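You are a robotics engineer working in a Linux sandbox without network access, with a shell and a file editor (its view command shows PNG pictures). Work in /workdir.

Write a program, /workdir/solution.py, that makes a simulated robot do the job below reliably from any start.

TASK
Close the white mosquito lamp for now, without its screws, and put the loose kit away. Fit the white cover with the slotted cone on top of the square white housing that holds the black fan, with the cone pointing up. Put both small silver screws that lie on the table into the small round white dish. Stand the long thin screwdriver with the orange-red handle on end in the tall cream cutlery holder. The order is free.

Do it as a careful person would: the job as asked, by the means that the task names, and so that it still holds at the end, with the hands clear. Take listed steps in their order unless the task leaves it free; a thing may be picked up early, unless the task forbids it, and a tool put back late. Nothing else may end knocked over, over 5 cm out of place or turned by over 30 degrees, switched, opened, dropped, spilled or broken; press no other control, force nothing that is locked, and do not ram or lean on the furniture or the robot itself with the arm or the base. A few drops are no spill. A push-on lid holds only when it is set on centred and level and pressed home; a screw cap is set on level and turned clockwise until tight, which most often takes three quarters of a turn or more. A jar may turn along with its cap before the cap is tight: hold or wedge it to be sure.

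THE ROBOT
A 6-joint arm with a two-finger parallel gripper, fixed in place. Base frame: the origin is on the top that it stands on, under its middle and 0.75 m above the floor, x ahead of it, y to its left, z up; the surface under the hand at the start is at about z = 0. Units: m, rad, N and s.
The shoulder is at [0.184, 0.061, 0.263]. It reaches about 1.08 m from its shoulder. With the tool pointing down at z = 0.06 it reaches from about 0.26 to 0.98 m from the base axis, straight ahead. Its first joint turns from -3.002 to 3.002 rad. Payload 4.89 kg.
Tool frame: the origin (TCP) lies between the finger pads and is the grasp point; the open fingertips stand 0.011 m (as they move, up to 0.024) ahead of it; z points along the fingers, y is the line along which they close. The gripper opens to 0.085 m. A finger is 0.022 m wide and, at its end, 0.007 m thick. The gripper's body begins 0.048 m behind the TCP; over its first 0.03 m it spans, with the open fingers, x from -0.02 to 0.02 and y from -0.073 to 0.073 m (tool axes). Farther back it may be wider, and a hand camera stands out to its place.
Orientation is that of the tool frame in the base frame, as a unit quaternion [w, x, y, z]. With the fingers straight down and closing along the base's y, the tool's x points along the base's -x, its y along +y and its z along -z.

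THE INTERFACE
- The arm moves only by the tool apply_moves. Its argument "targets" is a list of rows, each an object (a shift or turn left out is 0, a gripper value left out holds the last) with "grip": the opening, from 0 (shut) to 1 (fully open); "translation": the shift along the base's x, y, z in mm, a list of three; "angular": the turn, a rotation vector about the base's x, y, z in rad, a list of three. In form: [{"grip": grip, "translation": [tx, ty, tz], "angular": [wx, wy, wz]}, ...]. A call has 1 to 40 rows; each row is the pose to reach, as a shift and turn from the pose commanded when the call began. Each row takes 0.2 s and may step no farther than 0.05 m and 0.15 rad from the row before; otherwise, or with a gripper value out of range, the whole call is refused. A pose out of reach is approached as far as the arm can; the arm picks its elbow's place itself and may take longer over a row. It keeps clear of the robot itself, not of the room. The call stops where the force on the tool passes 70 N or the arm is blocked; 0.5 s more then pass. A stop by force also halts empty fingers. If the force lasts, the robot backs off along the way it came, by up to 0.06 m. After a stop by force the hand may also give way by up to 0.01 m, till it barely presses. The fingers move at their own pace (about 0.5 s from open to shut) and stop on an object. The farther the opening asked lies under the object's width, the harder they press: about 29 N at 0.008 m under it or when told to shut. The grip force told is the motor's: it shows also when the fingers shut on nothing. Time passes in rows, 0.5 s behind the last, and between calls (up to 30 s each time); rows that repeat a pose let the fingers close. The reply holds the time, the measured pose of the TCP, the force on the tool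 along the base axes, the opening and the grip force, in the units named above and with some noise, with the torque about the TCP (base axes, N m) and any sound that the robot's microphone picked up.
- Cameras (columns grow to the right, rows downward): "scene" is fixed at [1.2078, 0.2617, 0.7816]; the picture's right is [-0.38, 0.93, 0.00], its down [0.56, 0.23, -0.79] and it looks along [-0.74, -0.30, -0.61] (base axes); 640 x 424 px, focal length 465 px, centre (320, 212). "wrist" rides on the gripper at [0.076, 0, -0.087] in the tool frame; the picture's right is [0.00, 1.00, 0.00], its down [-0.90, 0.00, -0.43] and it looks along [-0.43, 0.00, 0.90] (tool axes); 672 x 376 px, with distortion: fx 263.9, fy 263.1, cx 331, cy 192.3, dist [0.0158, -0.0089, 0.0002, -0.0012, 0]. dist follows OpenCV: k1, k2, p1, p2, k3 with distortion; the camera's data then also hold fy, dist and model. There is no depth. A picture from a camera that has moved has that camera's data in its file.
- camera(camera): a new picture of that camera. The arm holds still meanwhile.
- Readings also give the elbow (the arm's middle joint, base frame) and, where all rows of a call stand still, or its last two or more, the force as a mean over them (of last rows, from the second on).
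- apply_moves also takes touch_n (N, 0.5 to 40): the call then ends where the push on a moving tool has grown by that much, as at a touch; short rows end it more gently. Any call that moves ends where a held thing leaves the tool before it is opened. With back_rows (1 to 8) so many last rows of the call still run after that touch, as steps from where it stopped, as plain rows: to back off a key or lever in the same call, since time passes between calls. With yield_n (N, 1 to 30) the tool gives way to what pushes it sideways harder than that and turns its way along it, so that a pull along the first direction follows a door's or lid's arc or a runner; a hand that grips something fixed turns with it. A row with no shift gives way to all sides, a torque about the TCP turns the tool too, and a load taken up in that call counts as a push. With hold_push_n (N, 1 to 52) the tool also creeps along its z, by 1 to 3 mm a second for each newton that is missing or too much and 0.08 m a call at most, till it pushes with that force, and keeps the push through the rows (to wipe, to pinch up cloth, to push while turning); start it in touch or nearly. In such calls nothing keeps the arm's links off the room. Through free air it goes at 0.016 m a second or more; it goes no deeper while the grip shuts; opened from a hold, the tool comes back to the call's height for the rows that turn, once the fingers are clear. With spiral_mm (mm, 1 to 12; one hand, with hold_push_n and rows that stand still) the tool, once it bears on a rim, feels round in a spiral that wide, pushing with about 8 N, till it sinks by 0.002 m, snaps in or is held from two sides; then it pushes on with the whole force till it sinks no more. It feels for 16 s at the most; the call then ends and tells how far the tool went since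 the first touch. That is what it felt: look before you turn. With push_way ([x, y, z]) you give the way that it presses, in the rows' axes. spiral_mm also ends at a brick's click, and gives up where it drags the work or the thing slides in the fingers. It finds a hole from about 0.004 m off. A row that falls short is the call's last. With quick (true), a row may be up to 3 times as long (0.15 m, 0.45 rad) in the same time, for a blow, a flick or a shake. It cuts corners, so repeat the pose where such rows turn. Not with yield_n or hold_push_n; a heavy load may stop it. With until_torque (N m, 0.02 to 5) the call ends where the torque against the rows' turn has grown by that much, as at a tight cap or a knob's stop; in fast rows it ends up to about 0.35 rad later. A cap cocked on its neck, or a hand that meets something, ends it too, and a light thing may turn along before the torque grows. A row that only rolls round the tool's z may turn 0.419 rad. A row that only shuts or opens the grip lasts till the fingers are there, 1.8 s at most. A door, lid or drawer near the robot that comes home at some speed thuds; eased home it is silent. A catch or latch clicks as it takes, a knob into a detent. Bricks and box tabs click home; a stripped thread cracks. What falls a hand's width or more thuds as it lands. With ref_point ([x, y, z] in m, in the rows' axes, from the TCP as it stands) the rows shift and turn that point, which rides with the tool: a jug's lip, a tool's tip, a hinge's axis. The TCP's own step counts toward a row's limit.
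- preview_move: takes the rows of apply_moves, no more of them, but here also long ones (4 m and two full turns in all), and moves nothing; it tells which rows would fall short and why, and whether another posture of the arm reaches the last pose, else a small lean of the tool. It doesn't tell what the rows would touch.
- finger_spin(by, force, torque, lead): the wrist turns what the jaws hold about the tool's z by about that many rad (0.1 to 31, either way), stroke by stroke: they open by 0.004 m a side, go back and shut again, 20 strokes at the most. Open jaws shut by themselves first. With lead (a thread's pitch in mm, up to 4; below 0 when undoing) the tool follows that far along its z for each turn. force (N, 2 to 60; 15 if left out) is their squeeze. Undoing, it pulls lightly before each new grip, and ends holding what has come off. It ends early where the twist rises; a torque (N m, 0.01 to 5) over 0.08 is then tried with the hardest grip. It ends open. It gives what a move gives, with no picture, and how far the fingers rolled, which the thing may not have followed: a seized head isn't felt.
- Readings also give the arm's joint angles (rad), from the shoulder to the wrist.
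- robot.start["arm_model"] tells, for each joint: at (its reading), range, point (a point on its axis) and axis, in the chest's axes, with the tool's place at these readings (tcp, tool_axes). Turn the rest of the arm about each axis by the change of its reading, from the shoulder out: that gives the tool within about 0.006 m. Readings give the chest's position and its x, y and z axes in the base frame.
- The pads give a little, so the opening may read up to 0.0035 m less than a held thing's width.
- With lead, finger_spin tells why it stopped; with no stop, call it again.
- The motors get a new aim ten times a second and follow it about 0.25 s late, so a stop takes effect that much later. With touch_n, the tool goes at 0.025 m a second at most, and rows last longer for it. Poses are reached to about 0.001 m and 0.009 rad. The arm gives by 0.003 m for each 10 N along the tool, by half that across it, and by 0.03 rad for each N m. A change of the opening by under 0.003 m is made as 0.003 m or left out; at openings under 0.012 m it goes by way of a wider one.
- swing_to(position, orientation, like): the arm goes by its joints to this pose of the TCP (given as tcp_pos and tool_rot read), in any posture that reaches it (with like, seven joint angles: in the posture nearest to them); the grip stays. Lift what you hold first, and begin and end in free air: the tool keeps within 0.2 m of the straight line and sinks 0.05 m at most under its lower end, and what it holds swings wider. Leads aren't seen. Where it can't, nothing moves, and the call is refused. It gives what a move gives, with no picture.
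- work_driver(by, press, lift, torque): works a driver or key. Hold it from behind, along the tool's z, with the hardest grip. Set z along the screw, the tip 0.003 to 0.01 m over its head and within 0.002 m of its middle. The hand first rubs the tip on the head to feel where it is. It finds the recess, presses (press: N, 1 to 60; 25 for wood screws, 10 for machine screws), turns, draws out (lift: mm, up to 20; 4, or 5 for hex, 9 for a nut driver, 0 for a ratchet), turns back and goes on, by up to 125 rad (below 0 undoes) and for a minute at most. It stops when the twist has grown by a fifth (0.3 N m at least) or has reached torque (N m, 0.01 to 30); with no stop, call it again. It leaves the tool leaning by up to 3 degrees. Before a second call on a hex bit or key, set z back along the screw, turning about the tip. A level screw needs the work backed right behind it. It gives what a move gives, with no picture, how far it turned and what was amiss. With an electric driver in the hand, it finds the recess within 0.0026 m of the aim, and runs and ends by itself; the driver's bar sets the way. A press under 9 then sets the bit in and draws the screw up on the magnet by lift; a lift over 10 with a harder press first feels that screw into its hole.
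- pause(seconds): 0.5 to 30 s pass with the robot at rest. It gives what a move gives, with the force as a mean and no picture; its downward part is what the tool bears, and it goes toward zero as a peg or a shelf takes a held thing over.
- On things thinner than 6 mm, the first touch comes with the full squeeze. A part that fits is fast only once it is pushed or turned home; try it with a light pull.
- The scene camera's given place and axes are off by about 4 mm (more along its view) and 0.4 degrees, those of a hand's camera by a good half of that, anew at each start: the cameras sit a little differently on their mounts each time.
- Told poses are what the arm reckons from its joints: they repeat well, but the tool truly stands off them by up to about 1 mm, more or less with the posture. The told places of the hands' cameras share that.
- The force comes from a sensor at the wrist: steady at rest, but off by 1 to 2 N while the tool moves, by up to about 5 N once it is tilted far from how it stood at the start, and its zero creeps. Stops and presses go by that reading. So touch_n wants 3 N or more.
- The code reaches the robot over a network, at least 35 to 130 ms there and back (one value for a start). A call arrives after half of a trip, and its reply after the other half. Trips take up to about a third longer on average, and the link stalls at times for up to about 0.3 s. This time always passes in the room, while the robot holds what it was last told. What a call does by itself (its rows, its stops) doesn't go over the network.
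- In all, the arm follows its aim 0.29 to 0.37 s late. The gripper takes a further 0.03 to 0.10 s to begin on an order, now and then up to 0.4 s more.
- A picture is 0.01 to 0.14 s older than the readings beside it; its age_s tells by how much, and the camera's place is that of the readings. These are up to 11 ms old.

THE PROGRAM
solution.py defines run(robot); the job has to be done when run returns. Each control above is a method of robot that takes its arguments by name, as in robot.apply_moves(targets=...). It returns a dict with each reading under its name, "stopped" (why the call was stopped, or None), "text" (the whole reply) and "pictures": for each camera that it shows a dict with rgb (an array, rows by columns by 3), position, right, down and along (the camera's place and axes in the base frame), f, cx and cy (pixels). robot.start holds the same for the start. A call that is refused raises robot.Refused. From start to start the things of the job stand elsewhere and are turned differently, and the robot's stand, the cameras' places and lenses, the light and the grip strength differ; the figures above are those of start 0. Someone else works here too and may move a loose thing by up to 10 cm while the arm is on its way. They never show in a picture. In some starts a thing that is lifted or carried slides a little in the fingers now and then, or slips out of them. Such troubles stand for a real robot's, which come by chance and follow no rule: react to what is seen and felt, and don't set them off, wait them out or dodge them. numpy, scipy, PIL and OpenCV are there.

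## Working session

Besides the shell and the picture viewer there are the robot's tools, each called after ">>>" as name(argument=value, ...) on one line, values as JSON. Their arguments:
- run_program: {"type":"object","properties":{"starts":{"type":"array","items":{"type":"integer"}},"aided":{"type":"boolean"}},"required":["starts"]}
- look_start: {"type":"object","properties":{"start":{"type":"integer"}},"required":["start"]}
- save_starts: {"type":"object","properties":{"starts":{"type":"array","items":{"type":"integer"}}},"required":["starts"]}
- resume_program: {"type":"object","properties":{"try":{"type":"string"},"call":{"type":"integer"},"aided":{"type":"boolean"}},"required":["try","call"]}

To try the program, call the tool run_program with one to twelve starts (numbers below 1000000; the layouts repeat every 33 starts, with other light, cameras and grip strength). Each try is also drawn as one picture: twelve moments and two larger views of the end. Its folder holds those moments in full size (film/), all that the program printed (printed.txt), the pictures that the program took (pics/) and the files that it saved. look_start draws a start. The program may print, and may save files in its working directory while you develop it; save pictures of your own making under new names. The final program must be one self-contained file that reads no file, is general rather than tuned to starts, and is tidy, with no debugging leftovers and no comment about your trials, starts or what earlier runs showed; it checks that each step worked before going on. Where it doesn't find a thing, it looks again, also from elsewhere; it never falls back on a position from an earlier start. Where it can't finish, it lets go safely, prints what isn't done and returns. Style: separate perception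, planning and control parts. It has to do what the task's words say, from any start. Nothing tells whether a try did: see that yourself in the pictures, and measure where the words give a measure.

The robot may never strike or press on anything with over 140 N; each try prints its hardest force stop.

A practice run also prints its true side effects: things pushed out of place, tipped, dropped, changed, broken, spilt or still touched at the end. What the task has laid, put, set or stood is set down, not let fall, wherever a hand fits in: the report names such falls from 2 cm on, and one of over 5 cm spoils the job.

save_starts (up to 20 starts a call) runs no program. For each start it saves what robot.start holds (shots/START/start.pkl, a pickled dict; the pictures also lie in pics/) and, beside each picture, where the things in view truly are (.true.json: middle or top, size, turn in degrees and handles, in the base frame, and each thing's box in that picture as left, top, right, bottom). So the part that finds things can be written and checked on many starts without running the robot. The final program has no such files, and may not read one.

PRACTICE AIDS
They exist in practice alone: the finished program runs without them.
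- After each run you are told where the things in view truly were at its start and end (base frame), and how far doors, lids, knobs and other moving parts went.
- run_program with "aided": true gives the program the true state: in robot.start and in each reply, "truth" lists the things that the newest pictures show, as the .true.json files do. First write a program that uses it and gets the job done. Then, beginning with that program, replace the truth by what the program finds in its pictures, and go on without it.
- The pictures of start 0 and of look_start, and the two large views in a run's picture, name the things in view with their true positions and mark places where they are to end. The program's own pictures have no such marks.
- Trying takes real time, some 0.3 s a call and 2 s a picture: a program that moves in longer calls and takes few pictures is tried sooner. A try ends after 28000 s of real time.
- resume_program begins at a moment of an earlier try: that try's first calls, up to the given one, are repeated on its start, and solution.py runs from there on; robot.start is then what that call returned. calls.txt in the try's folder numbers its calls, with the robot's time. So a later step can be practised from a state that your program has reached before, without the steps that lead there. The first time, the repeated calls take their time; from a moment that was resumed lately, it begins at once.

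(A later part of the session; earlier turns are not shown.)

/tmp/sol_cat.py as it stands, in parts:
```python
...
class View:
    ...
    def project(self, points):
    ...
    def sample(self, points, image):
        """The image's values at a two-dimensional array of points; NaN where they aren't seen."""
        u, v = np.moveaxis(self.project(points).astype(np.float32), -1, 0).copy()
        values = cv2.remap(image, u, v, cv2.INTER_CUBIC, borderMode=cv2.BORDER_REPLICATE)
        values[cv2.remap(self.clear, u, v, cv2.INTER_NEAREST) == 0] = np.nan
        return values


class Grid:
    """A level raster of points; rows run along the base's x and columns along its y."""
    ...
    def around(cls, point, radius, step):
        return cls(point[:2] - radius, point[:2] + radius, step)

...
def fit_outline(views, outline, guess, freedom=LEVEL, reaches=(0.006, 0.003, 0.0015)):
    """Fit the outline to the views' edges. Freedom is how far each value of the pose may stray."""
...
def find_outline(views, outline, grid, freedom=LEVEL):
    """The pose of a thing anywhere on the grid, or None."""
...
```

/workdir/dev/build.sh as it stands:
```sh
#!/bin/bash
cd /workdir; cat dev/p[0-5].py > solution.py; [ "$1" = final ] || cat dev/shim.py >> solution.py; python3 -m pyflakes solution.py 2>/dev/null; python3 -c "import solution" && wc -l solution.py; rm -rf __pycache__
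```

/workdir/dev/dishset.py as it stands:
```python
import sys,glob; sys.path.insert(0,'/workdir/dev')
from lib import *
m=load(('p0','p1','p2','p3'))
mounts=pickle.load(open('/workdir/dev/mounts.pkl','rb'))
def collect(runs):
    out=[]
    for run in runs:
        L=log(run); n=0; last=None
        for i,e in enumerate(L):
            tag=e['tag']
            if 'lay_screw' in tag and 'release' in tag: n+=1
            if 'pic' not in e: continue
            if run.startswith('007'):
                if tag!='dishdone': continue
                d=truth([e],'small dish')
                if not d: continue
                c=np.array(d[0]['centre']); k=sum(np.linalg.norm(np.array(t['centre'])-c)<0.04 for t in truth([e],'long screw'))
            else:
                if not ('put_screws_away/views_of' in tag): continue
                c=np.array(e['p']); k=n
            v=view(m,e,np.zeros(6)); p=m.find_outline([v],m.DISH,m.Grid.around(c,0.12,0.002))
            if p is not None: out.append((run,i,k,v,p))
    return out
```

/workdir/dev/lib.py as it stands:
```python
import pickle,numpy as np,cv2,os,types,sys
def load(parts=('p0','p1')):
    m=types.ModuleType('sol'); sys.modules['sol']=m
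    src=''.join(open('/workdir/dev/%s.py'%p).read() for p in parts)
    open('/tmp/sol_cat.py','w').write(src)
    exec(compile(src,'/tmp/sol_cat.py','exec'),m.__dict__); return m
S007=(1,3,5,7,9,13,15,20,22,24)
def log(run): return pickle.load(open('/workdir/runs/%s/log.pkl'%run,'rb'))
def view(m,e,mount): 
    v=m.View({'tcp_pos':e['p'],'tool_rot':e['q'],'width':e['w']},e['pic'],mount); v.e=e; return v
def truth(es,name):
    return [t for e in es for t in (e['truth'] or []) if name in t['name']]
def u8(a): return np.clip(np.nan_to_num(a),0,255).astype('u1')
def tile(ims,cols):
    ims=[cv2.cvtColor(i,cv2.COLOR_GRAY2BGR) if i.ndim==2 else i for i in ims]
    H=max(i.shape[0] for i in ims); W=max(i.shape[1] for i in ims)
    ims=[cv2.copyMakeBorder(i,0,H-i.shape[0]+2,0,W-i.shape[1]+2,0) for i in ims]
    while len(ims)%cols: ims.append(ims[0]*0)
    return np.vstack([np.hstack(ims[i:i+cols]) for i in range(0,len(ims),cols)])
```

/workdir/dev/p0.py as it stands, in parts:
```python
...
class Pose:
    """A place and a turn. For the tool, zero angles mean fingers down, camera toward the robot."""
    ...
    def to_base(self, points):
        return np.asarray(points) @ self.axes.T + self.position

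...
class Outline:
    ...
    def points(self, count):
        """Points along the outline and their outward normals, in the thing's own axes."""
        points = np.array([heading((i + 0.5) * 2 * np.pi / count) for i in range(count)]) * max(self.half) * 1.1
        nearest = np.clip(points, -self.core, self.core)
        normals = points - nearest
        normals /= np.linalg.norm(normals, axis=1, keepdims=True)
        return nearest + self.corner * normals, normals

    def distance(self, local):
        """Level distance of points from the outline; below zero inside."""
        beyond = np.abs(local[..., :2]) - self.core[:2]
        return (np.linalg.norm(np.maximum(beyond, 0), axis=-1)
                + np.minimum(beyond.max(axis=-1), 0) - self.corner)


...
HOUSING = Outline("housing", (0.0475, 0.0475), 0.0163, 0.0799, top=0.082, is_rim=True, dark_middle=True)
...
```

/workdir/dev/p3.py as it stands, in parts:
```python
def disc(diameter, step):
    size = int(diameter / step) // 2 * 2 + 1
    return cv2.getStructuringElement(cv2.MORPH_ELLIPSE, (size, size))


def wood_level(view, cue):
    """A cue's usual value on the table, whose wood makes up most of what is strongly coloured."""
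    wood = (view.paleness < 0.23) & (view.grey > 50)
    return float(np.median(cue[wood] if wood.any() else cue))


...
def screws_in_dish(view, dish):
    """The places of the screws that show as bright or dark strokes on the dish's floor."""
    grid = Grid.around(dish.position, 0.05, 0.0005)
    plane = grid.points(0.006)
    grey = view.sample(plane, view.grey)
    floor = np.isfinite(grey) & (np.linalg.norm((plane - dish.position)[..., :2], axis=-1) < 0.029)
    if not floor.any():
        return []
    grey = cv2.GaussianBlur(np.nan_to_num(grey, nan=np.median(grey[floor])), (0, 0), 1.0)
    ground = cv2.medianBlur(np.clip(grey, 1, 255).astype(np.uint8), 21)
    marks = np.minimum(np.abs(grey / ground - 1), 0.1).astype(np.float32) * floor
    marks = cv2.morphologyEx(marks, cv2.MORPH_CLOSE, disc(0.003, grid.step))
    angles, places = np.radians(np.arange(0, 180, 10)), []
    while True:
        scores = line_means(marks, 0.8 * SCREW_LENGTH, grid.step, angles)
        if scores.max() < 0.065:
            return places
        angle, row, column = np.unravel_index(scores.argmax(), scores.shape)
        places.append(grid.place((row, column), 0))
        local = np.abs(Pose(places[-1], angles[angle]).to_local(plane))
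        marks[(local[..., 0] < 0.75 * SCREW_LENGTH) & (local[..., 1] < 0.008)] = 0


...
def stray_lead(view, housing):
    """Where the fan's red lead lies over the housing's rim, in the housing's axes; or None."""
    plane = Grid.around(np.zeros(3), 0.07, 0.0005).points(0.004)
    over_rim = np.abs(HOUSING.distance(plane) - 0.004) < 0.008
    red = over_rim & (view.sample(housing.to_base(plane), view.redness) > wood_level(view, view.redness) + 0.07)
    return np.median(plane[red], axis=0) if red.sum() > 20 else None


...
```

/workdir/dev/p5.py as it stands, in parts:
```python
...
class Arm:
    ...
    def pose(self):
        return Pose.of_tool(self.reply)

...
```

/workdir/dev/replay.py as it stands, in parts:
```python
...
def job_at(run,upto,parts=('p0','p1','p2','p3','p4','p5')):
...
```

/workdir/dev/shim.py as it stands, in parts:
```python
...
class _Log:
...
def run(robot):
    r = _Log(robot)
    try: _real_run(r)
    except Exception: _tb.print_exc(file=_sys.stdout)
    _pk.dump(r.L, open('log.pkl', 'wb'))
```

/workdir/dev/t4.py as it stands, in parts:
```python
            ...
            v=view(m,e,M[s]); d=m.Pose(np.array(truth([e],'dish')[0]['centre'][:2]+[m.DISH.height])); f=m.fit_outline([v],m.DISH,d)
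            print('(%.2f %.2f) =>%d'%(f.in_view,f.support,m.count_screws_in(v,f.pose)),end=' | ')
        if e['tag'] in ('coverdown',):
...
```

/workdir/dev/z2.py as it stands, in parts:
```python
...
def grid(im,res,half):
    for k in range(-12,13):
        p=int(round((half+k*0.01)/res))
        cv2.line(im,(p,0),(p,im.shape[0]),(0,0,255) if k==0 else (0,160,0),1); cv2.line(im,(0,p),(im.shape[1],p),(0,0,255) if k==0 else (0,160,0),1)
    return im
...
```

```bash
cd /workdir && python3 - <<'E'
def sub(f,a,b):
    p=open(f).read(); assert p.count(a)==1,(f,a,p.count(a)); open(f,'w').write(p.replace(a,b))
sub('dev/p3.py','''    ground = cv2.medianBlur(np.clip(grey, 1, 255).astype(np.uint8), 21)
    marks = np.minimum(np.abs(grey / ground - 1), 0.1).astype(np.float32) * floor
''','''    contrast = grey / cv2.medianBlur(np.clip(grey, 1, 255).astype(np.uint8), 21) - 1
    by_shadow = ndimage.binary_dilation(floor & (contrast < -0.035), disc(0.006, grid.step))
    marks = np.minimum(np.abs(contrast), 0.1).astype(np.float32) * (floor & by_shadow)
''')
E
python3 - <<'E'
import sys; sys.path.insert(0,'/workdir/dev')
from dishset import *
D=collect(['007_start%d'%s for s in S007]+['010_start0'])
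print([(int(k),len(m.screws_in_dish(v,p))) for r,i,k,v,p in D])
for s in S007:
    print(s,end=': ')
    for e in log('007_start%d'%s):
        if e['tag'] in('calib',):
            v=view(m,e,mounts[s] if s in mounts else np.zeros(6)); h=m.find_outline([v],m.HOUSING,m.Grid.around(np.array([0.612,-0.218,0]),0.08,0.002))
            if h is None: continue
            plane = m.Grid.around(np.zeros(3), 0.07, 0.0005).points(0.004)
            over = np.abs(m.HOUSING.distance(plane) - 0.004) < 0.008
            r=v.sample(h.to_base(plane),v.redness)-m.wood_level(v,v.redness); B=h.to_base(plane)-h.position
            q=(B[...,0]<0)&(B[...,1]>0)
            print('%.3f/%.3f'%(np.sort(np.nan_to_num(r[over&q]))[-30],np.sort(np.nan_to_num(r[over&~q]))[-20]),end=' ')
    print()
E
```

```text
[(0, 0), (1, 1), (2, 2), (0, 0), (1, 1), (2, 2), (0, 0), (1, 1), (2, 2), (0, 0), (1, 1), (2, 2), (1, 1), (1, 1), (1, 1), (1, 1), (1, 1), (1, 1), (2, 2), (2, 2)]
1: 0.110/0.001 0.067/0.014 0.082/0.017 0.139/0.023 
3: 0.160/0.009 0.155/0.017 0.150/0.018 0.172/0.029 
5: 0.134/0.003 0.111/0.011 0.122/0.011 0.160/0.024 
7: 0.116/0.002 0.096/0.012 0.109/0.010 0.154/0.021 
9: 0.107/0.004 0.069/0.013 0.086/0.011 0.138/0.020 
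13: 0.117/0.011 0.083/0.014 0.104/0.012 0.148/0.024 
15: 0.105/0.003 0.078/0.012 0.100/0.012 0.146/0.027 
20: 0.168/0.009 0.173/0.015 0.156/0.013 0.175/0.030 
22: 0.106/0.007 0.059/0.017 0.085/0.015 0.145/0.028 
24: 0.115/0.004 0.077/0.012 0.100/0.013 0.153/0.026 
```

```bash
cd /workdir && sed -i 's/wood_level(view, view.redness) + 0.07)/wood_level(view, view.redness) + 0.042)/' dev/p3.py && python3 - <<'E'
p=open('dev/shim.py').read()
p=p.replace("    r = _Log(robot)\n","    r = _Log(robot); _pk.dump({k: v for k, v in robot.start.items() if k != 'pictures'}, open('start.pkl', 'wb'))\n")
open('dev/shim.py','w').write(p)
E
dev/build.sh
```

```text
1393 solution.py
```

>>> run_program(starts=[2,4,6,8,10,11], aided=true)

```text
start 2: the program ran to its end; ended at 895 s after 467 calls; force stops 0; side effects: none; picture: runs/017_start2/film.png
truly, at the start (base frame, m): slotted cone cover middle [0.63, -0.36, 0.027], turned 90.0 degrees; mosquito lamp housing middle [0.612, -0.218, 0.04], turned 87.0 degrees; small dish middle [0.64, 0.3, 0.011], turned 90.0 degrees; red screwdriver middle [0.641, 0.146, 0.006], turned 94.0 degrees; cutlery holder middle [0.543, 0.05, 0.11], turned 81.0 degrees; cook button middle [0.402, -0.364, 0.186], slid to -0.0 (shut 0.0, open 0.002); warm button middle [0.382, -0.386, 0.186], slid to -0.0 (shut 0.0, open 0.002); rice cooker lid middle [0.3, -0.279, 0.173], turned to 0.1 degrees (shut 0.0, open 88.0); rice cooker handle middle [0.284, -0.155, 0.13], turned to -0.0 degrees (shut 0.0, open 98.0); rice cooker middle [0.3, -0.275, 0.079], turned 97.0 degrees
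truly, at the end (base frame, m): slotted cone cover middle [0.611, -0.225, 0.102], turned 83.0 degrees; mosquito lamp housing middle [0.611, -0.225, 0.04], turned 83.0 degrees; small dish middle [0.64, 0.3, 0.011], turned 90.0 degrees; red screwdriver middle [0.565, 0.045, 0.113], turned 81.0 degrees; cutlery holder middle [0.543, 0.05, 0.11], turned 81.0 degrees; top left parts cabinet drawer middle [0.334, 0.711, 0.171], slid to 0.0 (shut 0.0, open 0.109); top second parts cabinet drawer middle [0.411, 0.711, 0.171], slid to 0.0 (shut 0.0, open 0.109); middle left parts cabinet drawer middle [0.334, 0.711, 0.1], slid to 0.0 (shut 0.0, open 0.109); top third parts cabinet drawer middle [0.488, 0.711, 0.171], slid to 0.0 (shut 0.0, open 0.109); middle second parts cabinet drawer middle [0.411, 0.711, 0.1], slid to 0.0 (shut 0.0, open 0.109); middle third parts cabinet drawer middle [0.488, 0.711, 0.1], slid to 0.0 (shut 0.0, open 0.109); top right parts cabinet drawer middle [0.565, 0.711, 0.171], slid to 0.0 (shut 0.0, open 0.109); bottom left parts cabinet drawer middle [0.334, 0.711, 0.029], slid to 0.0 (shut 0.0, open 0.109); bottom second parts cabinet drawer middle [0.411, 0.711, 0.029], slid to 0.0 (shut 0.0, open 0.109); middle right parts cabinet drawer middle [0.565, 0.711, 0.1], slid to 0.0 (shut 0.0, open 0.109); bottom third parts cabinet drawer middle [0.488, 0.711, 0.029], slid to 0.0 (shut 0.0, open 0.109)
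truly, parts that move: cook button slides from 0 (shut) to 2 (open) mm: -0 at the start, -0 to -0 on the way, -0 at the end; warm button slides from 0 (shut) to 2 (open) mm: -0 at the start, -0 to -0 on the way, -0 at the end; rice cooker lid turns from 0 (shut) to 88 (open) degrees: 0.1 at the start, 0.1 to 0.1 on the way, 0.1 at the end; rice cooker handle turns from 0 (shut) to 98 (open) degrees: -0 at the start, -0 to -0 on the way, -0 at the end; fan rotor turns from 0 (shut) to 360 (open) degrees: 5 at the start, -0.8 to 8.8 on the way, 4 at the end; stop button slides from 0 (shut) to 2 (open) mm: -0 at the start, -0 to -0 on the way, -0 at the end; hot air brush switch slides from 0 (shut) to 14 (open) mm: -0 at the start, -0 to -0 on the way, -0 at the end; power strip switch turns from -12 (shut) to 12 (open) degrees: 12 at the start, 12 to 12 on the way, 12 at the end
Done: stand the screwdriver in the cutlery holder
  something is in the way
  something is in the way
  something is in the way
  something is in the way
  something is in the way
  something is in the way
  something is in the way
NOT done: put both screws into the dish (something is in the way)
  the cover did not stay on the housing
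  the cover is not seen in the hand
  the cover has moved
  the fingers did not close on it
  the housing was not found
  the housing was not found
  the arm did not get where it was sent
NOT done: fit the cover on the housing (the arm did not get where it was sent)
The hand could not withdraw: the arm did not get where it was sent

start 4: the program ran to its end; ended at 500 s after 282 calls; force stops 0; side effects: cone cover tipped; cone cover was dropped, not set down; picture: runs/017_start4/film.png
truly, at the start (base frame, m): slotted cone cover middle [0.63, -0.36, 0.027], turned 90.0 degrees; mosquito lamp housing middle [0.612, -0.218, 0.04], turned 87.0 degrees; small dish middle [0.64, 0.3, 0.011], turned 90.0 degrees; red screwdriver middle [0.641, 0.146, 0.006], turned 94.0 degrees; cutlery holder middle [0.543, 0.05, 0.11], turned 81.0 degrees; fan lead middle [0.573, -0.19, 0.078]; cook button middle [0.402, -0.364, 0.186], slid to -0.0 (shut 0.0, open 0.002); fan rotor middle [0.611, -0.218, 0.066], turned to 5.0 degrees (shut 0.0, open 360.0); lamp fan middle [0.611, -0.218, 0.065], turned 84.0 degrees; rice cooker lid middle [0.3, -0.279, 0.173], turned to 0.1 degrees (shut 0.0, open 88.0); rice cooker handle middle [0.284, -0.155, 0.13], turned to -0.0 degrees (shut 0.0, open 98.0)
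truly, at the end (base frame, m): slotted cone cover middle [0.49, -0.235, 0.027], turned -8.0 degrees; mosquito lamp housing middle [0.617, -0.215, 0.04], turned 91.0 degrees; small dish middle [0.64, 0.3, 0.011], turned 90.0 degrees; red screwdriver middle [0.571, 0.044, 0.114], turned 81.0 degrees; cutlery holder middle [0.543, 0.05, 0.11], turned 81.0 degrees; top left parts cabinet drawer middle [0.334, 0.711, 0.171], slid to 0.0 (shut 0.0, open 0.109); top second parts cabinet drawer middle [0.411, 0.711, 0.171], slid to 0.0 (shut 0.0, open 0.109); middle left parts cabinet drawer middle [0.334, 0.711, 0.1], slid to 0.0 (shut 0.0, open 0.109); top third parts cabinet drawer middle [0.488, 0.711, 0.171], slid to 0.0 (shut 0.0, open 0.109); middle second parts cabinet drawer middle [0.411, 0.711, 0.1], slid to 0.0 (shut 0.0, open 0.109); middle third parts cabinet drawer middle [0.488, 0.711, 0.1], slid to 0.0 (shut 0.0, open 0.109); top right parts cabinet drawer middle [0.565, 0.711, 0.171], slid to 0.0 (shut 0.0, open 0.109); bottom left parts cabinet drawer middle [0.334, 0.711, 0.029], slid to 0.0 (shut 0.0, open 0.109); bottom second parts cabinet drawer middle [0.411, 0.711, 0.029], slid to 0.0 (shut 0.0, open 0.109); middle right parts cabinet drawer middle [0.565, 0.711, 0.1], slid to 0.0 (shut 0.0, open 0.109); bottom third parts cabinet drawer middle [0.488, 0.711, 0.029], slid to 0.0 (shut 0.0, open 0.109)
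truly, parts that move: cook button slides from 0 (shut) to 2 (open) mm: -0 at the start, -0 to -0 on the way, -0 at the end; fan rotor turns from 0 (shut) to 360 (open) degrees: 5 at the start, 2.7 to 5 on the way, 2.7 at the end; rice cooker lid turns from 0 (shut) to 88 (open) degrees: 0.1 at the start, 0.1 to 0.1 on the way, 0.1 at the end; rice cooker handle turns from 0 (shut) to 98 (open) degrees: -0 at the start, -0 to -0 on the way, -0 at the end; warm button slides from 0 (shut) to 2 (open) mm: -0 at the start, -0 to -0 on the way, -0 at the end; stop button slides from 0 (shut) to 2 (open) mm: -0 at the start, -0 to -0 on the way, -0 at the end; hot air brush switch slides from 0 (shut) to 14 (open) mm: -0 at the start, -0 to -0 on the way, -0 at the end; power strip switch turns from -12 (shut) to 12 (open) degrees: 12 at the start, 12 to 12 on the way, 12 at the end
Done: stand the screwdriver in the cutlery holder
Done: put both screws into the dish
  the cover did not stay on the housing
  the cover did not stay on the housing
  the cover did not stay on the housing
  the fingers did not close on it
  the fingers did not close on it
  the cover was not found
  the arm did not get where it was sent
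NOT done: fit the cover on the housing (the arm did not get where it was sent)
The hand could not withdraw: the arm did not get where it was sent

start 6: the program ran to its end; ended at 544 s after 307 calls; force stops 1, the hardest at 78 N; side effects: lamp was pushed out of place; fan lead was pushed out of place; picture: runs/017_start6/film.png
truly, at the start (base frame, m): slotted cone cover middle [0.54, -0.477, 0.027], turned 60.0 degrees; mosquito lamp housing middle [0.612, -0.218, 0.04], turned 87.0 degrees; small dish middle [0.64, 0.3, 0.011], turned 90.0 degrees; red screwdriver middle [0.641, 0.146, 0.006], turned 94.0 degrees; cutlery holder middle [0.543, 0.05, 0.11], turned 81.0 degrees; rice cooker handle middle [0.284, -0.155, 0.13], turned to -0.0 degrees (shut 0.0, open 98.0); rice cooker lid middle [0.3, -0.279, 0.173], turned to 0.1 degrees (shut 0.0, open 88.0); cook button middle [0.402, -0.364, 0.186], slid to -0.0 (shut 0.0, open 0.002); hot air brush switch middle [0.45, 0.133, 0.048], slid to -0.0 (shut 0.0, open 0.014); fan lead middle [0.573, -0.19, 0.078]
truly, at the end (base frame, m): slotted cone cover middle [0.546, -0.472, 0.102], turned 59.0 degrees; mosquito lamp housing middle [0.546, -0.471, 0.04], turned 58.0 degrees; small dish middle [0.64, 0.3, 0.011], turned 90.0 degrees; red screwdriver middle [0.57, 0.044, 0.114], turned 81.0 degrees; cutlery holder middle [0.543, 0.05, 0.11], turned 81.0 degrees; top left parts cabinet drawer middle [0.334, 0.711, 0.171], slid to 0.0 (shut 0.0, open 0.109); top second parts cabinet drawer middle [0.411, 0.711, 0.171], slid to 0.0 (shut 0.0, open 0.109); middle left parts cabinet drawer middle [0.334, 0.711, 0.1], slid to 0.0 (shut 0.0, open 0.109); top third parts cabinet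 drawer middle [0.488, 0.711, 0.171], slid to 0.0 (shut 0.0, open 0.109); middle second parts cabinet drawer middle [0.411, 0.711, 0.1], slid to 0.0 (shut 0.0, open 0.109); middle third parts cabinet drawer middle [0.488, 0.711, 0.1], slid to 0.0 (shut 0.0, open 0.109); bottom left parts cabinet drawer middle [0.334, 0.711, 0.029], slid to 0.0 (shut 0.0, open 0.109); top right parts cabinet drawer middle [0.565, 0.711, 0.171], slid to 0.0 (shut 0.0, open 0.109); bottom second parts cabinet drawer middle [0.411, 0.711, 0.029], slid to 0.0 (shut 0.0, open 0.109); middle right parts cabinet drawer middle [0.565, 0.711, 0.1], slid to 0.0 (shut 0.0, open 0.109); bottom third parts cabinet drawer middle [0.488, 0.711, 0.029], slid to 0.0 (shut 0.0, open 0.109)
truly, parts that move: rice cooker handle turns from 0 (shut) to 98 (open) degrees: -0 at the start, -0 to -0 on the way, -0 at the end; rice cooker lid turns from 0 (shut) to 88 (open) degrees: 0.1 at the start, 0.1 to 0.1 on the way, 0.1 at the end; cook button slides from 0 (shut) to 2 (open) mm: -0 at the start, -0 to -0 on the way, -0 at the end; hot air brush switch slides from 0 (shut) to 14 (open) mm: -0 at the start, -0 to -0 on the way, -0 at the end; warm button slides from 0 (shut) to 2 (open) mm: -0 at the start, -0 to -0 on the way, -0 at the end; fan rotor turns from 0 (shut) to 360 (open) degrees: 5 at the start, 0.2 to 9.3 on the way, 6.5 at the end; stop button slides from 0 (shut) to 2 (open) mm: -0 at the start, -0 to -0 on the way, -0 at the end; power strip switch turns from -12 (shut) to 12 (open) degrees: 12 at the start, 12 to 12 on the way, 12 at the end
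Done: stand the screwdriver in the cutlery holder
Done: put both screws into the dish
  the housing was not found
  on the way back: the arm did not get where it was sent
  the cover was not found
  the cover was not found
  the cover was not found
  the cover was not found
  the arm did not get where it was sent
  the arm did not get where it was sent
NOT done: fit the cover on the housing (the arm did not get where it was sent)
The hand could not withdraw: the arm did not get where it was sent

start 8: the program ran to its end; ended at 257 s after 140 calls; force stops 0; side effects: none; picture: runs/017_start8/film.png
truly, at the start (base frame, m): slotted cone cover middle [0.612, -0.447, 0.027], turned 169.0 degrees; mosquito lamp housing middle [0.612, -0.168, 0.04], turned 87.0 degrees; small dish middle [0.64, 0.35, 0.011], turned 90.0 degrees; red screwdriver middle [0.641, 0.196, 0.006], turned 94.0 degrees; cutlery holder middle [0.543, 0.1, 0.11], turned 81.0 degrees; cook button middle [0.402, -0.314, 0.186], slid to -0.0 (shut 0.0, open 0.002); warm button middle [0.382, -0.336, 0.186], slid to -0.0 (shut 0.0, open 0.002); rice cooker lid middle [0.3, -0.229, 0.173], turned to 0.1 degrees (shut 0.0, open 88.0); stop button middle [0.242, -0.348, 0.186], slid to -0.0 (shut 0.0, open 0.002); lid release button middle [0.319, -0.387, 0.139], slid to -0.0 (shut 0.0, open 0.004)
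truly, at the end (base frame, m): slotted cone cover middle [0.611, -0.168, 0.101], turned 87.0 degrees; mosquito lamp housing middle [0.611, -0.168, 0.04], turned 87.0 degrees; long screw middle [0.626, 0.353, 0.006], turned -134.0 degrees; small dish middle [0.64, 0.35, 0.011], turned 90.0 degrees; long screw middle [0.651, 0.352, 0.006], turned 178.0 degrees; red screwdriver middle [0.569, 0.095, 0.114], turned 81.0 degrees; cutlery holder middle [0.543, 0.1, 0.11], turned 81.0 degrees; fan rotor middle [0.611, -0.167, 0.066], turned to 18.1 degrees (shut 0.0, open 360.0); lamp fan middle [0.611, -0.167, 0.065], turned 84.0 degrees; cook button middle [0.402, -0.314, 0.186], slid to -0.0 (shut 0.0, open 0.002); black screwdriver middle [0.625, 0.004, 0.011], turned -64.0 degrees; warm button middle [0.382, -0.336, 0.186], slid to -0.0 (shut 0.0, open 0.002); rice cooker lid middle [0.3, -0.229, 0.173], turned to 0.1 degrees (shut 0.0, open 88.0); rice cooker handle middle [0.284, -0.105, 0.13], turned to -0.0 degrees (shut 0.0, open 98.0); clear drip tray middle [0.543, 0.099, 0.013], turned 81.0 degrees; rice cooker middle [0.3, -0.225, 0.079], turned 97.0 degrees
truly, parts that move: cook button slides from 0 (shut) to 2 (open) mm: -0 at the start, -0 to -0 on the way, -0 at the end; warm button slides from 0 (shut) to 2 (open) mm: -0 at the start, -0 to -0 on the way, -0 at the end; rice cooker lid turns from 0 (shut) to 88 (open) degrees: 0.1 at the start, 0.1 to 0.1 on the way, 0.1 at the end; stop button slides from 0 (shut) to 2 (open) mm: -0 at the start, -0 to -0 on the way, -0 at the end; lid release button slides from 0 (shut) to 4 (open) mm: -0 at the start, -0 to -0 on the way, -0 at the end; rice cooker handle turns from 0 (shut) to 98 (open) degrees: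 -0 at the start, -0 to -0 on the way, -0 at the end; fan rotor turns from 0 (shut) to 360 (open) degrees: 5 at the start, 5 to 18.1 on the way, 18.1 at the end; hot air brush switch slides from 0 (shut) to 14 (open) mm: -0 at the start, -0 to -0 on the way, -0 at the end
Done: stand the screwdriver in the cutlery holder
Done: put both screws into the dish
Done: fit the cover on the housing

start 10: the program ran to its end; ended at 549 s after 307 calls; force stops 0; side effects: cone cover tipped; lamp was pushed out of place; cone cover was dropped, not set down; picture: runs/017_start10/film.png
truly, at the start (base frame, m): slotted cone cover middle [0.63, -0.36, 0.027], turned 90.0 degrees; mosquito lamp housing middle [0.612, -0.218, 0.04], turned 87.0 degrees; long screw middle [0.58, -0.108, 0.002], turned 90.0 degrees; small dish middle [0.64, 0.3, 0.011], turned 90.0 degrees; long screw middle [0.65, -0.108, 0.002], turned 90.0 degrees; red screwdriver middle [0.641, 0.146, 0.006], turned 94.0 degrees; cutlery holder middle [0.543, 0.05, 0.11], turned 81.0 degrees; hot air brush switch middle [0.45, 0.133, 0.048], slid to -0.0 (shut 0.0, open 0.014); clear drip tray middle [0.543, 0.049, 0.013], turned 81.0 degrees; hot air brush middle [0.443, 0.12, 0.024], turned 92.0 degrees; marker cap middle [0.463, 0.076, 0.008], turned -39.0 degrees
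truly, at the end (base frame, m): slotted cone cover middle [0.572, -0.168, 0.029], turned -68.0 degrees; mosquito lamp housing middle [0.578, -0.276, 0.04], turned 45.0 degrees; small dish middle [0.64, 0.3, 0.011], turned 90.0 degrees; red screwdriver middle [0.565, 0.044, 0.113], turned 81.0 degrees; cutlery holder middle [0.543, 0.05, 0.11], turned 81.0 degrees; top left parts cabinet drawer middle [0.334, 0.711, 0.171], slid to 0.0 (shut 0.0, open 0.109); top second parts cabinet drawer middle [0.411, 0.711, 0.171], slid to 0.0 (shut 0.0, open 0.109); aa battery middle [0.401, 0.713, 0.16], turned 93.0 degrees; aa battery middle [0.422, 0.713, 0.16], turned 87.0 degrees; middle left parts cabinet drawer middle [0.334, 0.711, 0.1], slid to 0.0 (shut 0.0, open 0.109); aa battery middle [0.478, 0.713, 0.16], turned 93.0 degrees; top third parts cabinet drawer middle [0.488, 0.711, 0.171], slid to 0.0 (shut 0.0, open 0.109); middle second parts cabinet drawer middle [0.411, 0.711, 0.1], slid to 0.0 (shut 0.0, open 0.109); aa battery middle [0.499, 0.713, 0.16], turned 87.0 degrees; middle third parts cabinet drawer middle [0.488, 0.711, 0.1], slid to 0.0 (shut 0.0, open 0.109); bottom left parts cabinet drawer middle [0.334, 0.711, 0.029], slid to 0.0 (shut 0.0, open 0.109)
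truly, parts that move: hot air brush switch slides from 0 (shut) to 14 (open) mm: -0 at the start, -0 to -0 on the way, -0 at the end; cook button slides from 0 (shut) to 2 (open) mm: -0 at the start, -0 to -0 on the way, -0 at the end; rice cooker lid turns from 0 (shut) to 88 (open) degrees: 0.1 at the start, 0.1 to 0.1 on the way, 0.1 at the end; rice cooker handle turns from 0 (shut) to 98 (open) degrees: -0 at the start, -0 to -0 on the way, -0 at the end; fan rotor turns from 0 (shut) to 360 (open) degrees: 5 at the start, 4.8 to 6.9 on the way, 6.9 at the end; warm button slides from 0 (shut) to 2 (open) mm: -0 at the start, -0 to -0 on the way, -0 at the end; stop button slides from 0 (shut) to 2 (open) mm: -0 at the start, -0 to -0 on the way, -0 at the end; power strip switch turns from -12 (shut) to 12 (open) degrees: 12 at the start, 12 to 12 on the way, 12 at the end
Done: stand the screwdriver in the cutlery holder
Done: put both screws into the dish
  the cover did not stay on the housing
  the cover has moved
  the cover does not snap on
  the cover was not found
  the cover was not found
  the arm did not get where it was sent
  the arm did not get where it was sent
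NOT done: fit the cover on the housing (the arm did not get where it was sent)
The hand could not withdraw: the arm did not get where it was sent

start 11: the program ran to its end; ended at 227 s after 129 calls; force stops 0; side effects: none; picture: runs/017_start11/film.png
truly, at the start (base frame, m): slotted cone cover middle [0.63, -0.36, 0.027], turned 90.0 degrees; mosquito lamp housing middle [0.612, -0.219, 0.04], turned 87.0 degrees; small dish middle [0.64, 0.3, 0.011], turned 90.0 degrees; red screwdriver middle [0.641, 0.146, 0.006], turned 94.0 degrees; cutlery holder middle [0.543, 0.05, 0.11], turned 81.0 degrees; hot air brush switch middle [0.45, 0.133, 0.048], slid to -0.0 (shut 0.0, open 0.014)
truly, at the end (base frame, m): slotted cone cover middle [0.672, -0.414, 0.027], turned 81.0 degrees; mosquito lamp housing middle [0.612, -0.219, 0.04], turned 87.0 degrees; small dish middle [0.64, 0.3, 0.011], turned 90.0 degrees; red screwdriver middle [0.565, 0.044, 0.113], turned 81.0 degrees; cutlery holder middle [0.543, 0.05, 0.11], turned 81.0 degrees; cook button middle [0.402, -0.364, 0.186], slid to -0.0 (shut 0.0, open 0.002); fan rotor middle [0.611, -0.218, 0.066], turned to 5.0 degrees (shut 0.0, open 360.0); lamp fan middle [0.611, -0.218, 0.065], turned 84.0 degrees; fan lead middle [0.573, -0.19, 0.078]; rice cooker lid middle [0.3, -0.279, 0.173], turned to 0.1 degrees (shut 0.0, open 88.0)
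truly, parts that move: hot air brush switch slides from 0 (shut) to 14 (open) mm: -0 at the start, -0 to -0 on the way, -0 at the end; cook button slides from 0 (shut) to 2 (open) mm: -0 at the start, -0 to -0 on the way, -0 at the end; rice cooker lid turns from 0 (shut) to 88 (open) degrees: 0.1 at the start, 0.1 to 0.1 on the way, 0.1 at the end; rice cooker handle turns from 0 (shut) to 98 (open) degrees: -0 at the start, -0 to -0 on the way, -0 at the end; fan rotor turns from 0 (shut) to 360 (open) degrees: 5 at the start, 5 to 5 on the way, 5 at the end; warm button slides from 0 (shut) to 2 (open) mm: -0 at the start, -0 to -0 on the way, -0 at the end; stop button slides from 0 (shut) to 2 (open) mm: -0 at the start, -0 to -0 on the way, -0 at the end; power strip switch turns from -12 (shut) to 12 (open) degrees: 12 at the start, 12 to 12 on the way, 12 at the end
Done: stand the screwdriver in the cutlery holder
Done: put both screws into the dish
  the cover has moved
  there is no room to grip the cover
  there is no room to grip the cover
  there is no room to grip the cover
  there is no room to grip the cover
  there is no room to grip the cover
  there is no room to grip the cover
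NOT done: fit the cover on the housing (there is no room to grip the cover)
```

```bash
cd /workdir
cat > dev/show.py <<'E'
import pickle,sys,numpy as np
from scipy.spatial.transform import Rotation as R
L=pickle.load(open('/workdir/runs/%s/log.pkl'%sys.argv[1],'rb'))
args=sys.argv[2:]; names=[a for a in args if a.startswith('+')]; args=[a for a in args if not a.startswith('+')]
if args and not args[0].isdigit():
    a=next(i for i,e in enumerate(L) if args[0] in e['tag']); b=a+int(args[1]) if len(args)>1 else len(L)
else: a,b=(int(args[0]),int(args[1])) if args else (0,len(L))
skip=('follow','trace','call','<genexpr>','close_views','views_of','look_at','set_opening','move','close_lamp','put_screws_away','stand_driver')
for i,e in enumerate(L):
    if not a<=i<b or e['call']=='pause' and not 'weight' in e['tag']: continue
    if 'survey' in e['tag'] and not e['stopped'] and '+all' not in names and 'survey' in L[i-1]['tag'] and i+1<len(L) and 'survey' in L[i+1]['tag']: continue
    w,x,y,z=e['q']; ang=R.from_matrix(R.from_quat([x,y,z,w]).as_matrix()@np.diag([-1.,1,-1])).as_euler('ZYX',degrees=True)
    tr=' '.join('|%d %d %d y%s t%s'%(*np.round(np.array(t['centre'])*1000),t.get('yaw'),t.get('tilt')) if 'corners' not in t else '|lead x%d y%d z%d'%(np.array(t['corners'])[:,0].min()*1000,np.array(t['corners'])[:,1].max()*1000,t['top_z']*1000) for n in names for t in e['truth'] or [] if n[1:] in t['name']).replace('.0 ',' ')
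    print(i,'/'.join(t[:7] for t in e['tag'].split('/') if t not in skip)[-24:],'cam' if e['call']=='camera' else '','%.1f %.1f %.1f'%tuple(np.array(e['p'])*1000),'%.0f %.0f'%tuple(ang[:2]),'w%.0f'%(e['w']*1e3),'F%.1f'%(e['mean'] or e['F'])[2],(e['stopped'] or '').split(':')[-1][:22],e['heard'] or '',tr)
E
python3 dev/show.py 017_start4 seat_cover 75 +cover +housing +lead
```

```text
126 seat_co/go  605.1 -353.5 174.7 -3 -0 w30 F-0.5   |605 -354 130 y87 t0 |612 -218 40 y87 t0 |lead x560 y-172 z87
128 seat_co/look cam 605.1 -353.5 174.6 -3 -0 w30 F-0.6   |605 -354 130 y87 t0 |612 -218 40 y87 t0 |lead x560 y-172 z87
129 seat_co/press_h/go  585.9 -193.5 193.6 -3 0 w32 F-0.3   |585 -193 148 y90 t1 |612 -218 40 y87 t0 |lead x560 y-172 z87
130 seat_co/press_h/weight  585.8 -193.6 193.6 -3 0 w32 F-0.4   |585 -194 148 y90 t1 |612 -218 40 y87 t0 |lead x560 y-172 z87
131 seat_co/press_h/feel  585.7 -194.2 171.2 -3 0 w32 F-0.7   |585 -194 125 y91 t1 |612 -218 40 y87 t0 |lead x560 y-172 z87
132 seat_co/press_h/feel  608.3 -218.5 171.1 -3 -0 w33 F-0.1   |608 -219 125 y91 t1 |612 -218 40 y87 t0 |lead x560 y-172 z87
133 seat_co/press_h/feel  608.5 -218.5 157.3 -3 -0 w33 F0.1   |608 -219 112 y91 t1 |612 -218 40 y87 t0 |lead x560 y-172 z87
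134 seat_co/press_h/feel_fo  612.2 -214.6 147.6 -4 0 w33 F7.6   |612 -215 102 y90 t1 |619 -215 40 y90 t0 |lead x562 y-168 z81
135 seat_co/press_h  612.6 -215.5 147.6 -4 0 w33 F0.3   |612 -216 102 y90 t1 |619 -216 40 y90 t0 |lead x562 y-169 z81
136 seat_co/press_h/weight  612.6 -215.7 147.6 -4 0 w33 F0.1   |612 -216 102 y90 t1 |619 -216 40 y90 t0 |lead x563 y-169 z81
137 seat_co  612.5 -214.7 177.6 -4 0 w33 F-0.7   |612 -215 132 y90 t1 |619 -216 40 y90 t0 |lead x564 y-171 z82
138 seat_co/go  615.5 -84.2 192.7 -3 0 w33 F-1.0   |615 -84 147 y91 t1 |619 -216 40 y90 t0 |lead x564 y-171 z82
140 seat_co/look cam 615.5 -84.3 192.7 -3 0 w33 F-0.8   |615 -85 147 y91 t1 |619 -216 40 y90 t0 |lead x564 y-171 z82
141 seat_co/press_h/go  594.9 -192.6 178.2 -4 -1 w33 F-0.6   |595 -193 133 y90 t0 |619 -216 40 y90 t0 |lead x564 y-171 z82
142 seat_co/press_h/weight  594.9 -192.5 178.2 -4 -1 w33 F-0.5   |595 -193 133 y90 t0 |619 -216 40 y90 t0 |lead x564 y-171 z82
143 seat_co/press_h/feel  594.8 -192.5 155.7 -4 -1 w33 F-0.5   |595 -193 110 y90 t1 |619 -216 40 y90 t0 |lead x564 y-171 z82
144 seat_co/press_h/feel  618.3 -216.0 155.6 -4 -1 w33 F0.7   |618 -216 110 y90 t1 |619 -216 40 y90 t0 |lead x564 y-171 z82
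145 seat_co/press_h/feel  618.3 -215.8 147.2 -4 -1 w33 F1.1  the force on the tool snap |618 -216 101 y91 t0 |618 -216 40 y90 t0 |lead x567 y-173 z81
146 seat_co/press_h  618.0 -216.0 149.3 -4 -1 w33 F-2.2   |618 -216 104 y91 t0 |618 -216 42 y90 t0 |lead x567 y-173 z83
147 seat_co/press_h/weight  618.0 -216.0 149.3 -4 -1 w33 F-2.2   |618 -216 104 y91 t0 |618 -216 42 y90 t0 |lead x567 y-173 z83
148 seat_co/press_h/feel  618.3 -215.8 147.0 -4 -1 w33 F-0.2  the force on the tool  |618 -216 101 y91 t0 |618 -216 40 y90 t0 |lead x567 y-173 z81
149 seat_co/let_go/release  618.3 -215.8 146.9 -4 -1 w54 F-0.6  pop |618 -215 104 y91 t3 |618 -216 40 y90 t0 |lead x567 y-174 z82
150 seat_co/let_go  617.5 -216.3 177.3 -4 -1 w54 F-0.4   |618 -215 104 y91 t3 |618 -216 40 y90 t0 |lead x567 y-174 z82
151 locate/go  649.1 -216.6 207.4 -3 0 w54 F-0.3   |618 -215 104 y91 t3 |618 -216 40 y90 t0 |lead x567 y-174 z82
153 locate/look cam 649.0 -216.7 207.5 -3 0 w54 F-0.2   |618 -215 104 y91 t3 |618 -216 40 y90 t0 |lead x567 y-174 z82
154 locate/go  648.9 -214.3 197.7 0 -0 w54 F0.4   |618 -215 104 y91 t3 |618 -216 40 y90 t0 |lead x567 y-174 z82
156 locate/look cam 648.8 -214.3 197.8 0 -0 w54 F0.3   |618 -215 104 y91 t3 |618 -216 40 y90 t0 |lead x567 y-174 z82
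157 pick_co/go  621.1 -214.9 177.2 0 0 w54 F-0.3   |618 -215 104 y91 t3 |618 -216 40 y90 t0 |lead x567 y-174 z82
159 pick_co/check_p/look cam 621.1 -214.9 177.2 0 0 w54 F-0.3   |618 -215 104 y91 t3 |618 -216 40 y90 t0 |lead x567 y-174 z82
160 pick_co/touch_d/feel  621.5 -214.6 147.2 0 -0 w54 F-0.1   |618 -215 104 y91 t3 |618 -216 40 y90 t0 |lead x567 y-174 z82
162 pick_co/check_p/look cam 621.5 -214.6 147.4 0 -0 w54 F0.1   |618 -215 104 y91 t3 |618 -216 40 y90 t0 |lead x567 y-174 z82
163 pick_co/take/grasp  621.5 -214.6 147.3 0 -0 w33 F0.1   |619 -215 102 y91 t1 |619 -215 40 y90 t0 |lead x568 y-172 z82
164 pick_co/take  620.9 -214.5 177.1 0 -0 w33 F-1.0   |619 -215 132 y91 t1 |619 -215 40 y90 t0 |lead x568 y-172 z82
165 seat_co/go  621.4 -80.8 175.4 -1 -3 w33 F-0.3   |621 -81 131 y90 t2 |619 -215 40 y90 t0 |lead x568 y-172 z82
167 seat_co/look cam 621.4 -80.9 175.3 -1 -3 w33 F-0.7   |621 -81 131 y90 t2 |619 -215 40 y90 t0 |lead x568 y-172 z82
168 seat_co/press_h/go  595.8 -190.7 176.1 -1 -2 w33 F-0.8   |595 -191 131 y90 t1 |619 -215 40 y90 t0 |lead x568 y-172 z82
169 seat_co/press_h/weight  595.9 -190.6 176.2 -1 -2 w33 F-0.7   |595 -191 131 y90 t1 |619 -215 40 y90 t0 |lead x568 y-172 z82
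170 seat_co/press_h/feel  596.3 -191.5 155.3 -1 -2 w33 F0.1   |595 -192 110 y90 t1 |619 -215 40 y90 t0 |lead x568 y-172 z82
171 seat_co/press_h/feel  619.0 -214.7 153.5 -1 -2 w33 F-0.4   |618 -215 109 y90 t1 |619 -215 40 y90 t0 |lead x568 y-172 z82
172 seat_co/press_h/feel  619.9 -215.1 146.5 -1 -2 w33 F0.8  the force on the tool snap |619 -215 102 y90 t1 |619 -215 40 y90 t0 |lead x568 y-171 z81
173 seat_co/press_h  619.2 -215.1 148.6 -1 -2 w33 F-2.5   |618 -215 104 y90 t1 |618 -215 43 y90 t1 |lead x566 y-171 z83
174 seat_co/press_h/weight  619.2 -215.0 148.6 -1 -2 w33 F-2.7   |618 -215 104 y90 t1 |618 -215 43 y90 t1 |lead x566 y-171 z83
175 seat_co/press_h/feel  619.4 -215.0 146.4 -1 -2 w33 F-0.2  the force on the tool  |618 -215 102 y90 t1 |618 -215 40 y90 t0 |lead x566 y-171 z81
176 seat_co/let_go/release  619.4 -215.0 146.4 -1 -2 w54 F-0.5  pop |619 -215 102 y90 t1 |618 -215 40 y90 t0 |lead x567 y-171 z81
177 seat_co/let_go  619.6 -215.1 176.8 -1 -2 w54 F-0.4   |619 -215 102 y90 t1 |618 -215 40 y90 t0 |lead x567 y-171 z81
178 locate/go  648.0 -215.2 207.5 -1 0 w54 F-0.5   |619 -215 102 y90 t1 |618 -215 40 y90 t0 |lead x567 y-171 z81
180 locate/look cam 648.0 -215.3 207.6 -1 -0 w54 F-0.2   |619 -215 102 y90 t1 |618 -215 40 y90 t0 |lead x567 y-171 z81
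181 locate/go  651.2 -214.7 195.0 0 0 w54 F-0.3   |619 -215 102 y90 t1 |618 -215 40 y90 t0 |lead x567 y-171 z81
183 locate/look cam 651.2 -214.8 195.2 -0 -0 w54 F-0.4   |619 -215 102 y90 t1 |618 -215 40 y90 t0 |lead x567 y-171 z81
184 pick_co/go  620.1 -215.2 174.6 -0 -0 w54 F-0.3   |619 -215 102 y90 t1 |618 -215 40 y90 t0 |lead x567 y-171 z81
186 pick_co/check_p/look cam 620.1 -215.1 174.6 -0 -0 w54 F-0.0   |619 -215 102 y90 t1 |618 -215 40 y90 t0 |lead x567 y-171 z81
187 pick_co/touch_d/feel  620.3 -215.1 145.2 0 0 w54 F0.3   |619 -215 102 y90 t1 |618 -215 40 y90 t0 |lead x567 y-171 z81
189 pick_co/check_p/look cam 620.3 -215.1 145.3 0 0 w54 F0.2   |619 -215 102 y90 t1 |618 -215 40 y90 t0 |lead x567 y-171 z81
190 pick_co/take/grasp  620.2 -215.0 145.5 0 0 w34 F0.6  snap |619 -216 102 y90 t0 |618 -215 40 y90 t0 |lead x567 y-172 z81
191 pick_co/take  620.8 -214.4 175.0 0 0 w34 F-1.0  pop |619 -215 131 y90 t1 |618 -215 40 y90 t0 |lead x567 y-172 z81
192 seat_co/go  616.8 -79.9 175.3 0 -1 w34 F-0.5   |616 -81 131 y90 t1 |618 -215 40 y90 t0 |lead x567 y-172 z81
194 seat_co/look cam 616.9 -79.9 175.2 0 -1 w33 F-0.4   |616 -81 131 y90 t1 |618 -215 40 y90 t0 |lead x567 y-172 z81
195 seat_co/press_h/go  594.5 -191.1 176.4 0 -1 w33 F-0.6   |594 -192 132 y90 t1 |618 -215 40 y90 t0 |lead x567 y-172 z81
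196 seat_co/press_h/weight  594.5 -191.0 176.1 0 -1 w33 F-0.9   |594 -192 132 y90 t1 |618 -215 40 y90 t0 |lead x567 y-172 z81
197 seat_co/press_h/feel  594.7 -191.4 153.3 1 -0 w33 F0.1   |594 -192 109 y90 t1 |618 -215 40 y90 t0 |lead x567 y-172 z81
198 seat_co/press_h/feel  617.7 -214.9 153.7 0 -1 w33 F-0.9   |617 -216 109 y90 t1 |618 -215 40 y90 t0 |lead x567 y-172 z81
199 seat_co/press_h/feel  617.9 -214.6 145.7 0 -1 w33 F0.8  the force on the tool snap |617 -215 101 y90 t0 |617 -215 40 y90 t0 |lead x565 y-172 z81
200 seat_co/press_h  617.9 -214.4 148.1 0 -1 w33 F-2.4   |617 -215 104 y90 t0 |617 -215 42 y90 t0 |lead x565 y-172 z83
```

```bash
cd /workdir && cat > dev/inhand.py <<'E'
import sys; sys.path.insert(0,'/workdir/dev')
from lib import *
np.set_printoptions(precision=4,suppress=True,linewidth=200)
m=load(('p0','p1','p2','p3','p4','p5'))
def mount_of(run):
    f='/workdir/runs/%s/mount.pkl'%run
    if not os.path.exists(f):
        import replay
        _,job,_=replay.job_at(run,35); pickle.dump(job.arm.mount,open(f,'wb'))
    return pickle.load(open(f,'rb'))
def true_cover(e):
    t=truth([e],'cone cover')[0]; return m.Pose(np.array(t['centre'])+[0,0,0.0084-0.0275],np.radians(t['yaw']))
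def draw(v,outline,pose,im,col):
    for u in v.project(pose.to_base(outline.points(120)[0])): cv2.circle(im,(int(round(u[0]*8)),int(round(u[1]*8))),5,col,-1,cv2.LINE_AA,3)
E
python3 - <<'E'
import sys; sys.path.insert(0,'/workdir/dev')
from inhand import *
ims=[]
for s in (2,4,6,8,10):
    run='017_start%d'%s; L=log(run); mt=mount_of(run)
    es=[(i,e) for i,e in enumerate(L) if e['tag'].endswith('seat_cover/look') and 'pic' in e][:2]
    for i,e in es:
        v=view(m,e,mt); g=true_cover(e); S=m.fit_outline([v],m.COVER,g,m.IN_HAND)
        print(s,i,'w',e['w'],(S.pose.vector-g.vector)*[1000,1000,1000,57.3,57.3,57.3],'%.2f %.2f'%(S.in_view,S.support))
        im=cv2.cvtColor(e['pic']['rgb'],cv2.COLOR_RGB2BGR).copy(); im[v.clear==0]//=2; draw(v,m.COVER,S.pose,im,(0,0,255)); cv2.putText(im,'%d %d'%(s,i),(5,20),0,0.7,(0,0,255),2); ims.append(im)
cv2.imwrite('/tmp/a.png',tile(ims[:6],2))
E
```

```text
2 262 w 0.03 [  2.903   -1.0554 -16.9997   0.213    0.1832   0.0011] 0.81 0.86
2 290 w 0.0328 [ 0.4103 -3.3896 -0.054   0.0828  7.7273 -0.1872] 0.78 0.78
4 128 w 0.0296 [  3.6009   0.2611 -17.285    0.5004   1.2402  -0.0663] 0.82 0.86
4 140 w 0.0328 [ 0.0375  1.2892 -1.047  -0.0829 -0.1103  0.8649] 0.80 0.84
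6 125 w 0.032 [ 1.5233 -0.0044 -3.0059 -0.0369  0.1879  0.2125] 0.79 0.85
6 136 w 0.0328 [ 0.9503  0.507  -0.7341  0.3423  0.0144  0.2338] 0.79 0.86
8 125 w 0.032 [-0.4426  0.1379 -0.2017  0.4587  0.3454 -0.0822] 0.78 0.84
10 125 w 0.0308 [ 1.7224 -2.4442 -3.7151  0.026   0.1608  0.1664] 0.80 0.57
10 162 w 0.0328 [0.2096 0.6925 0.2659 0.2132 2.12   0.8765] 0.76 0.89
```

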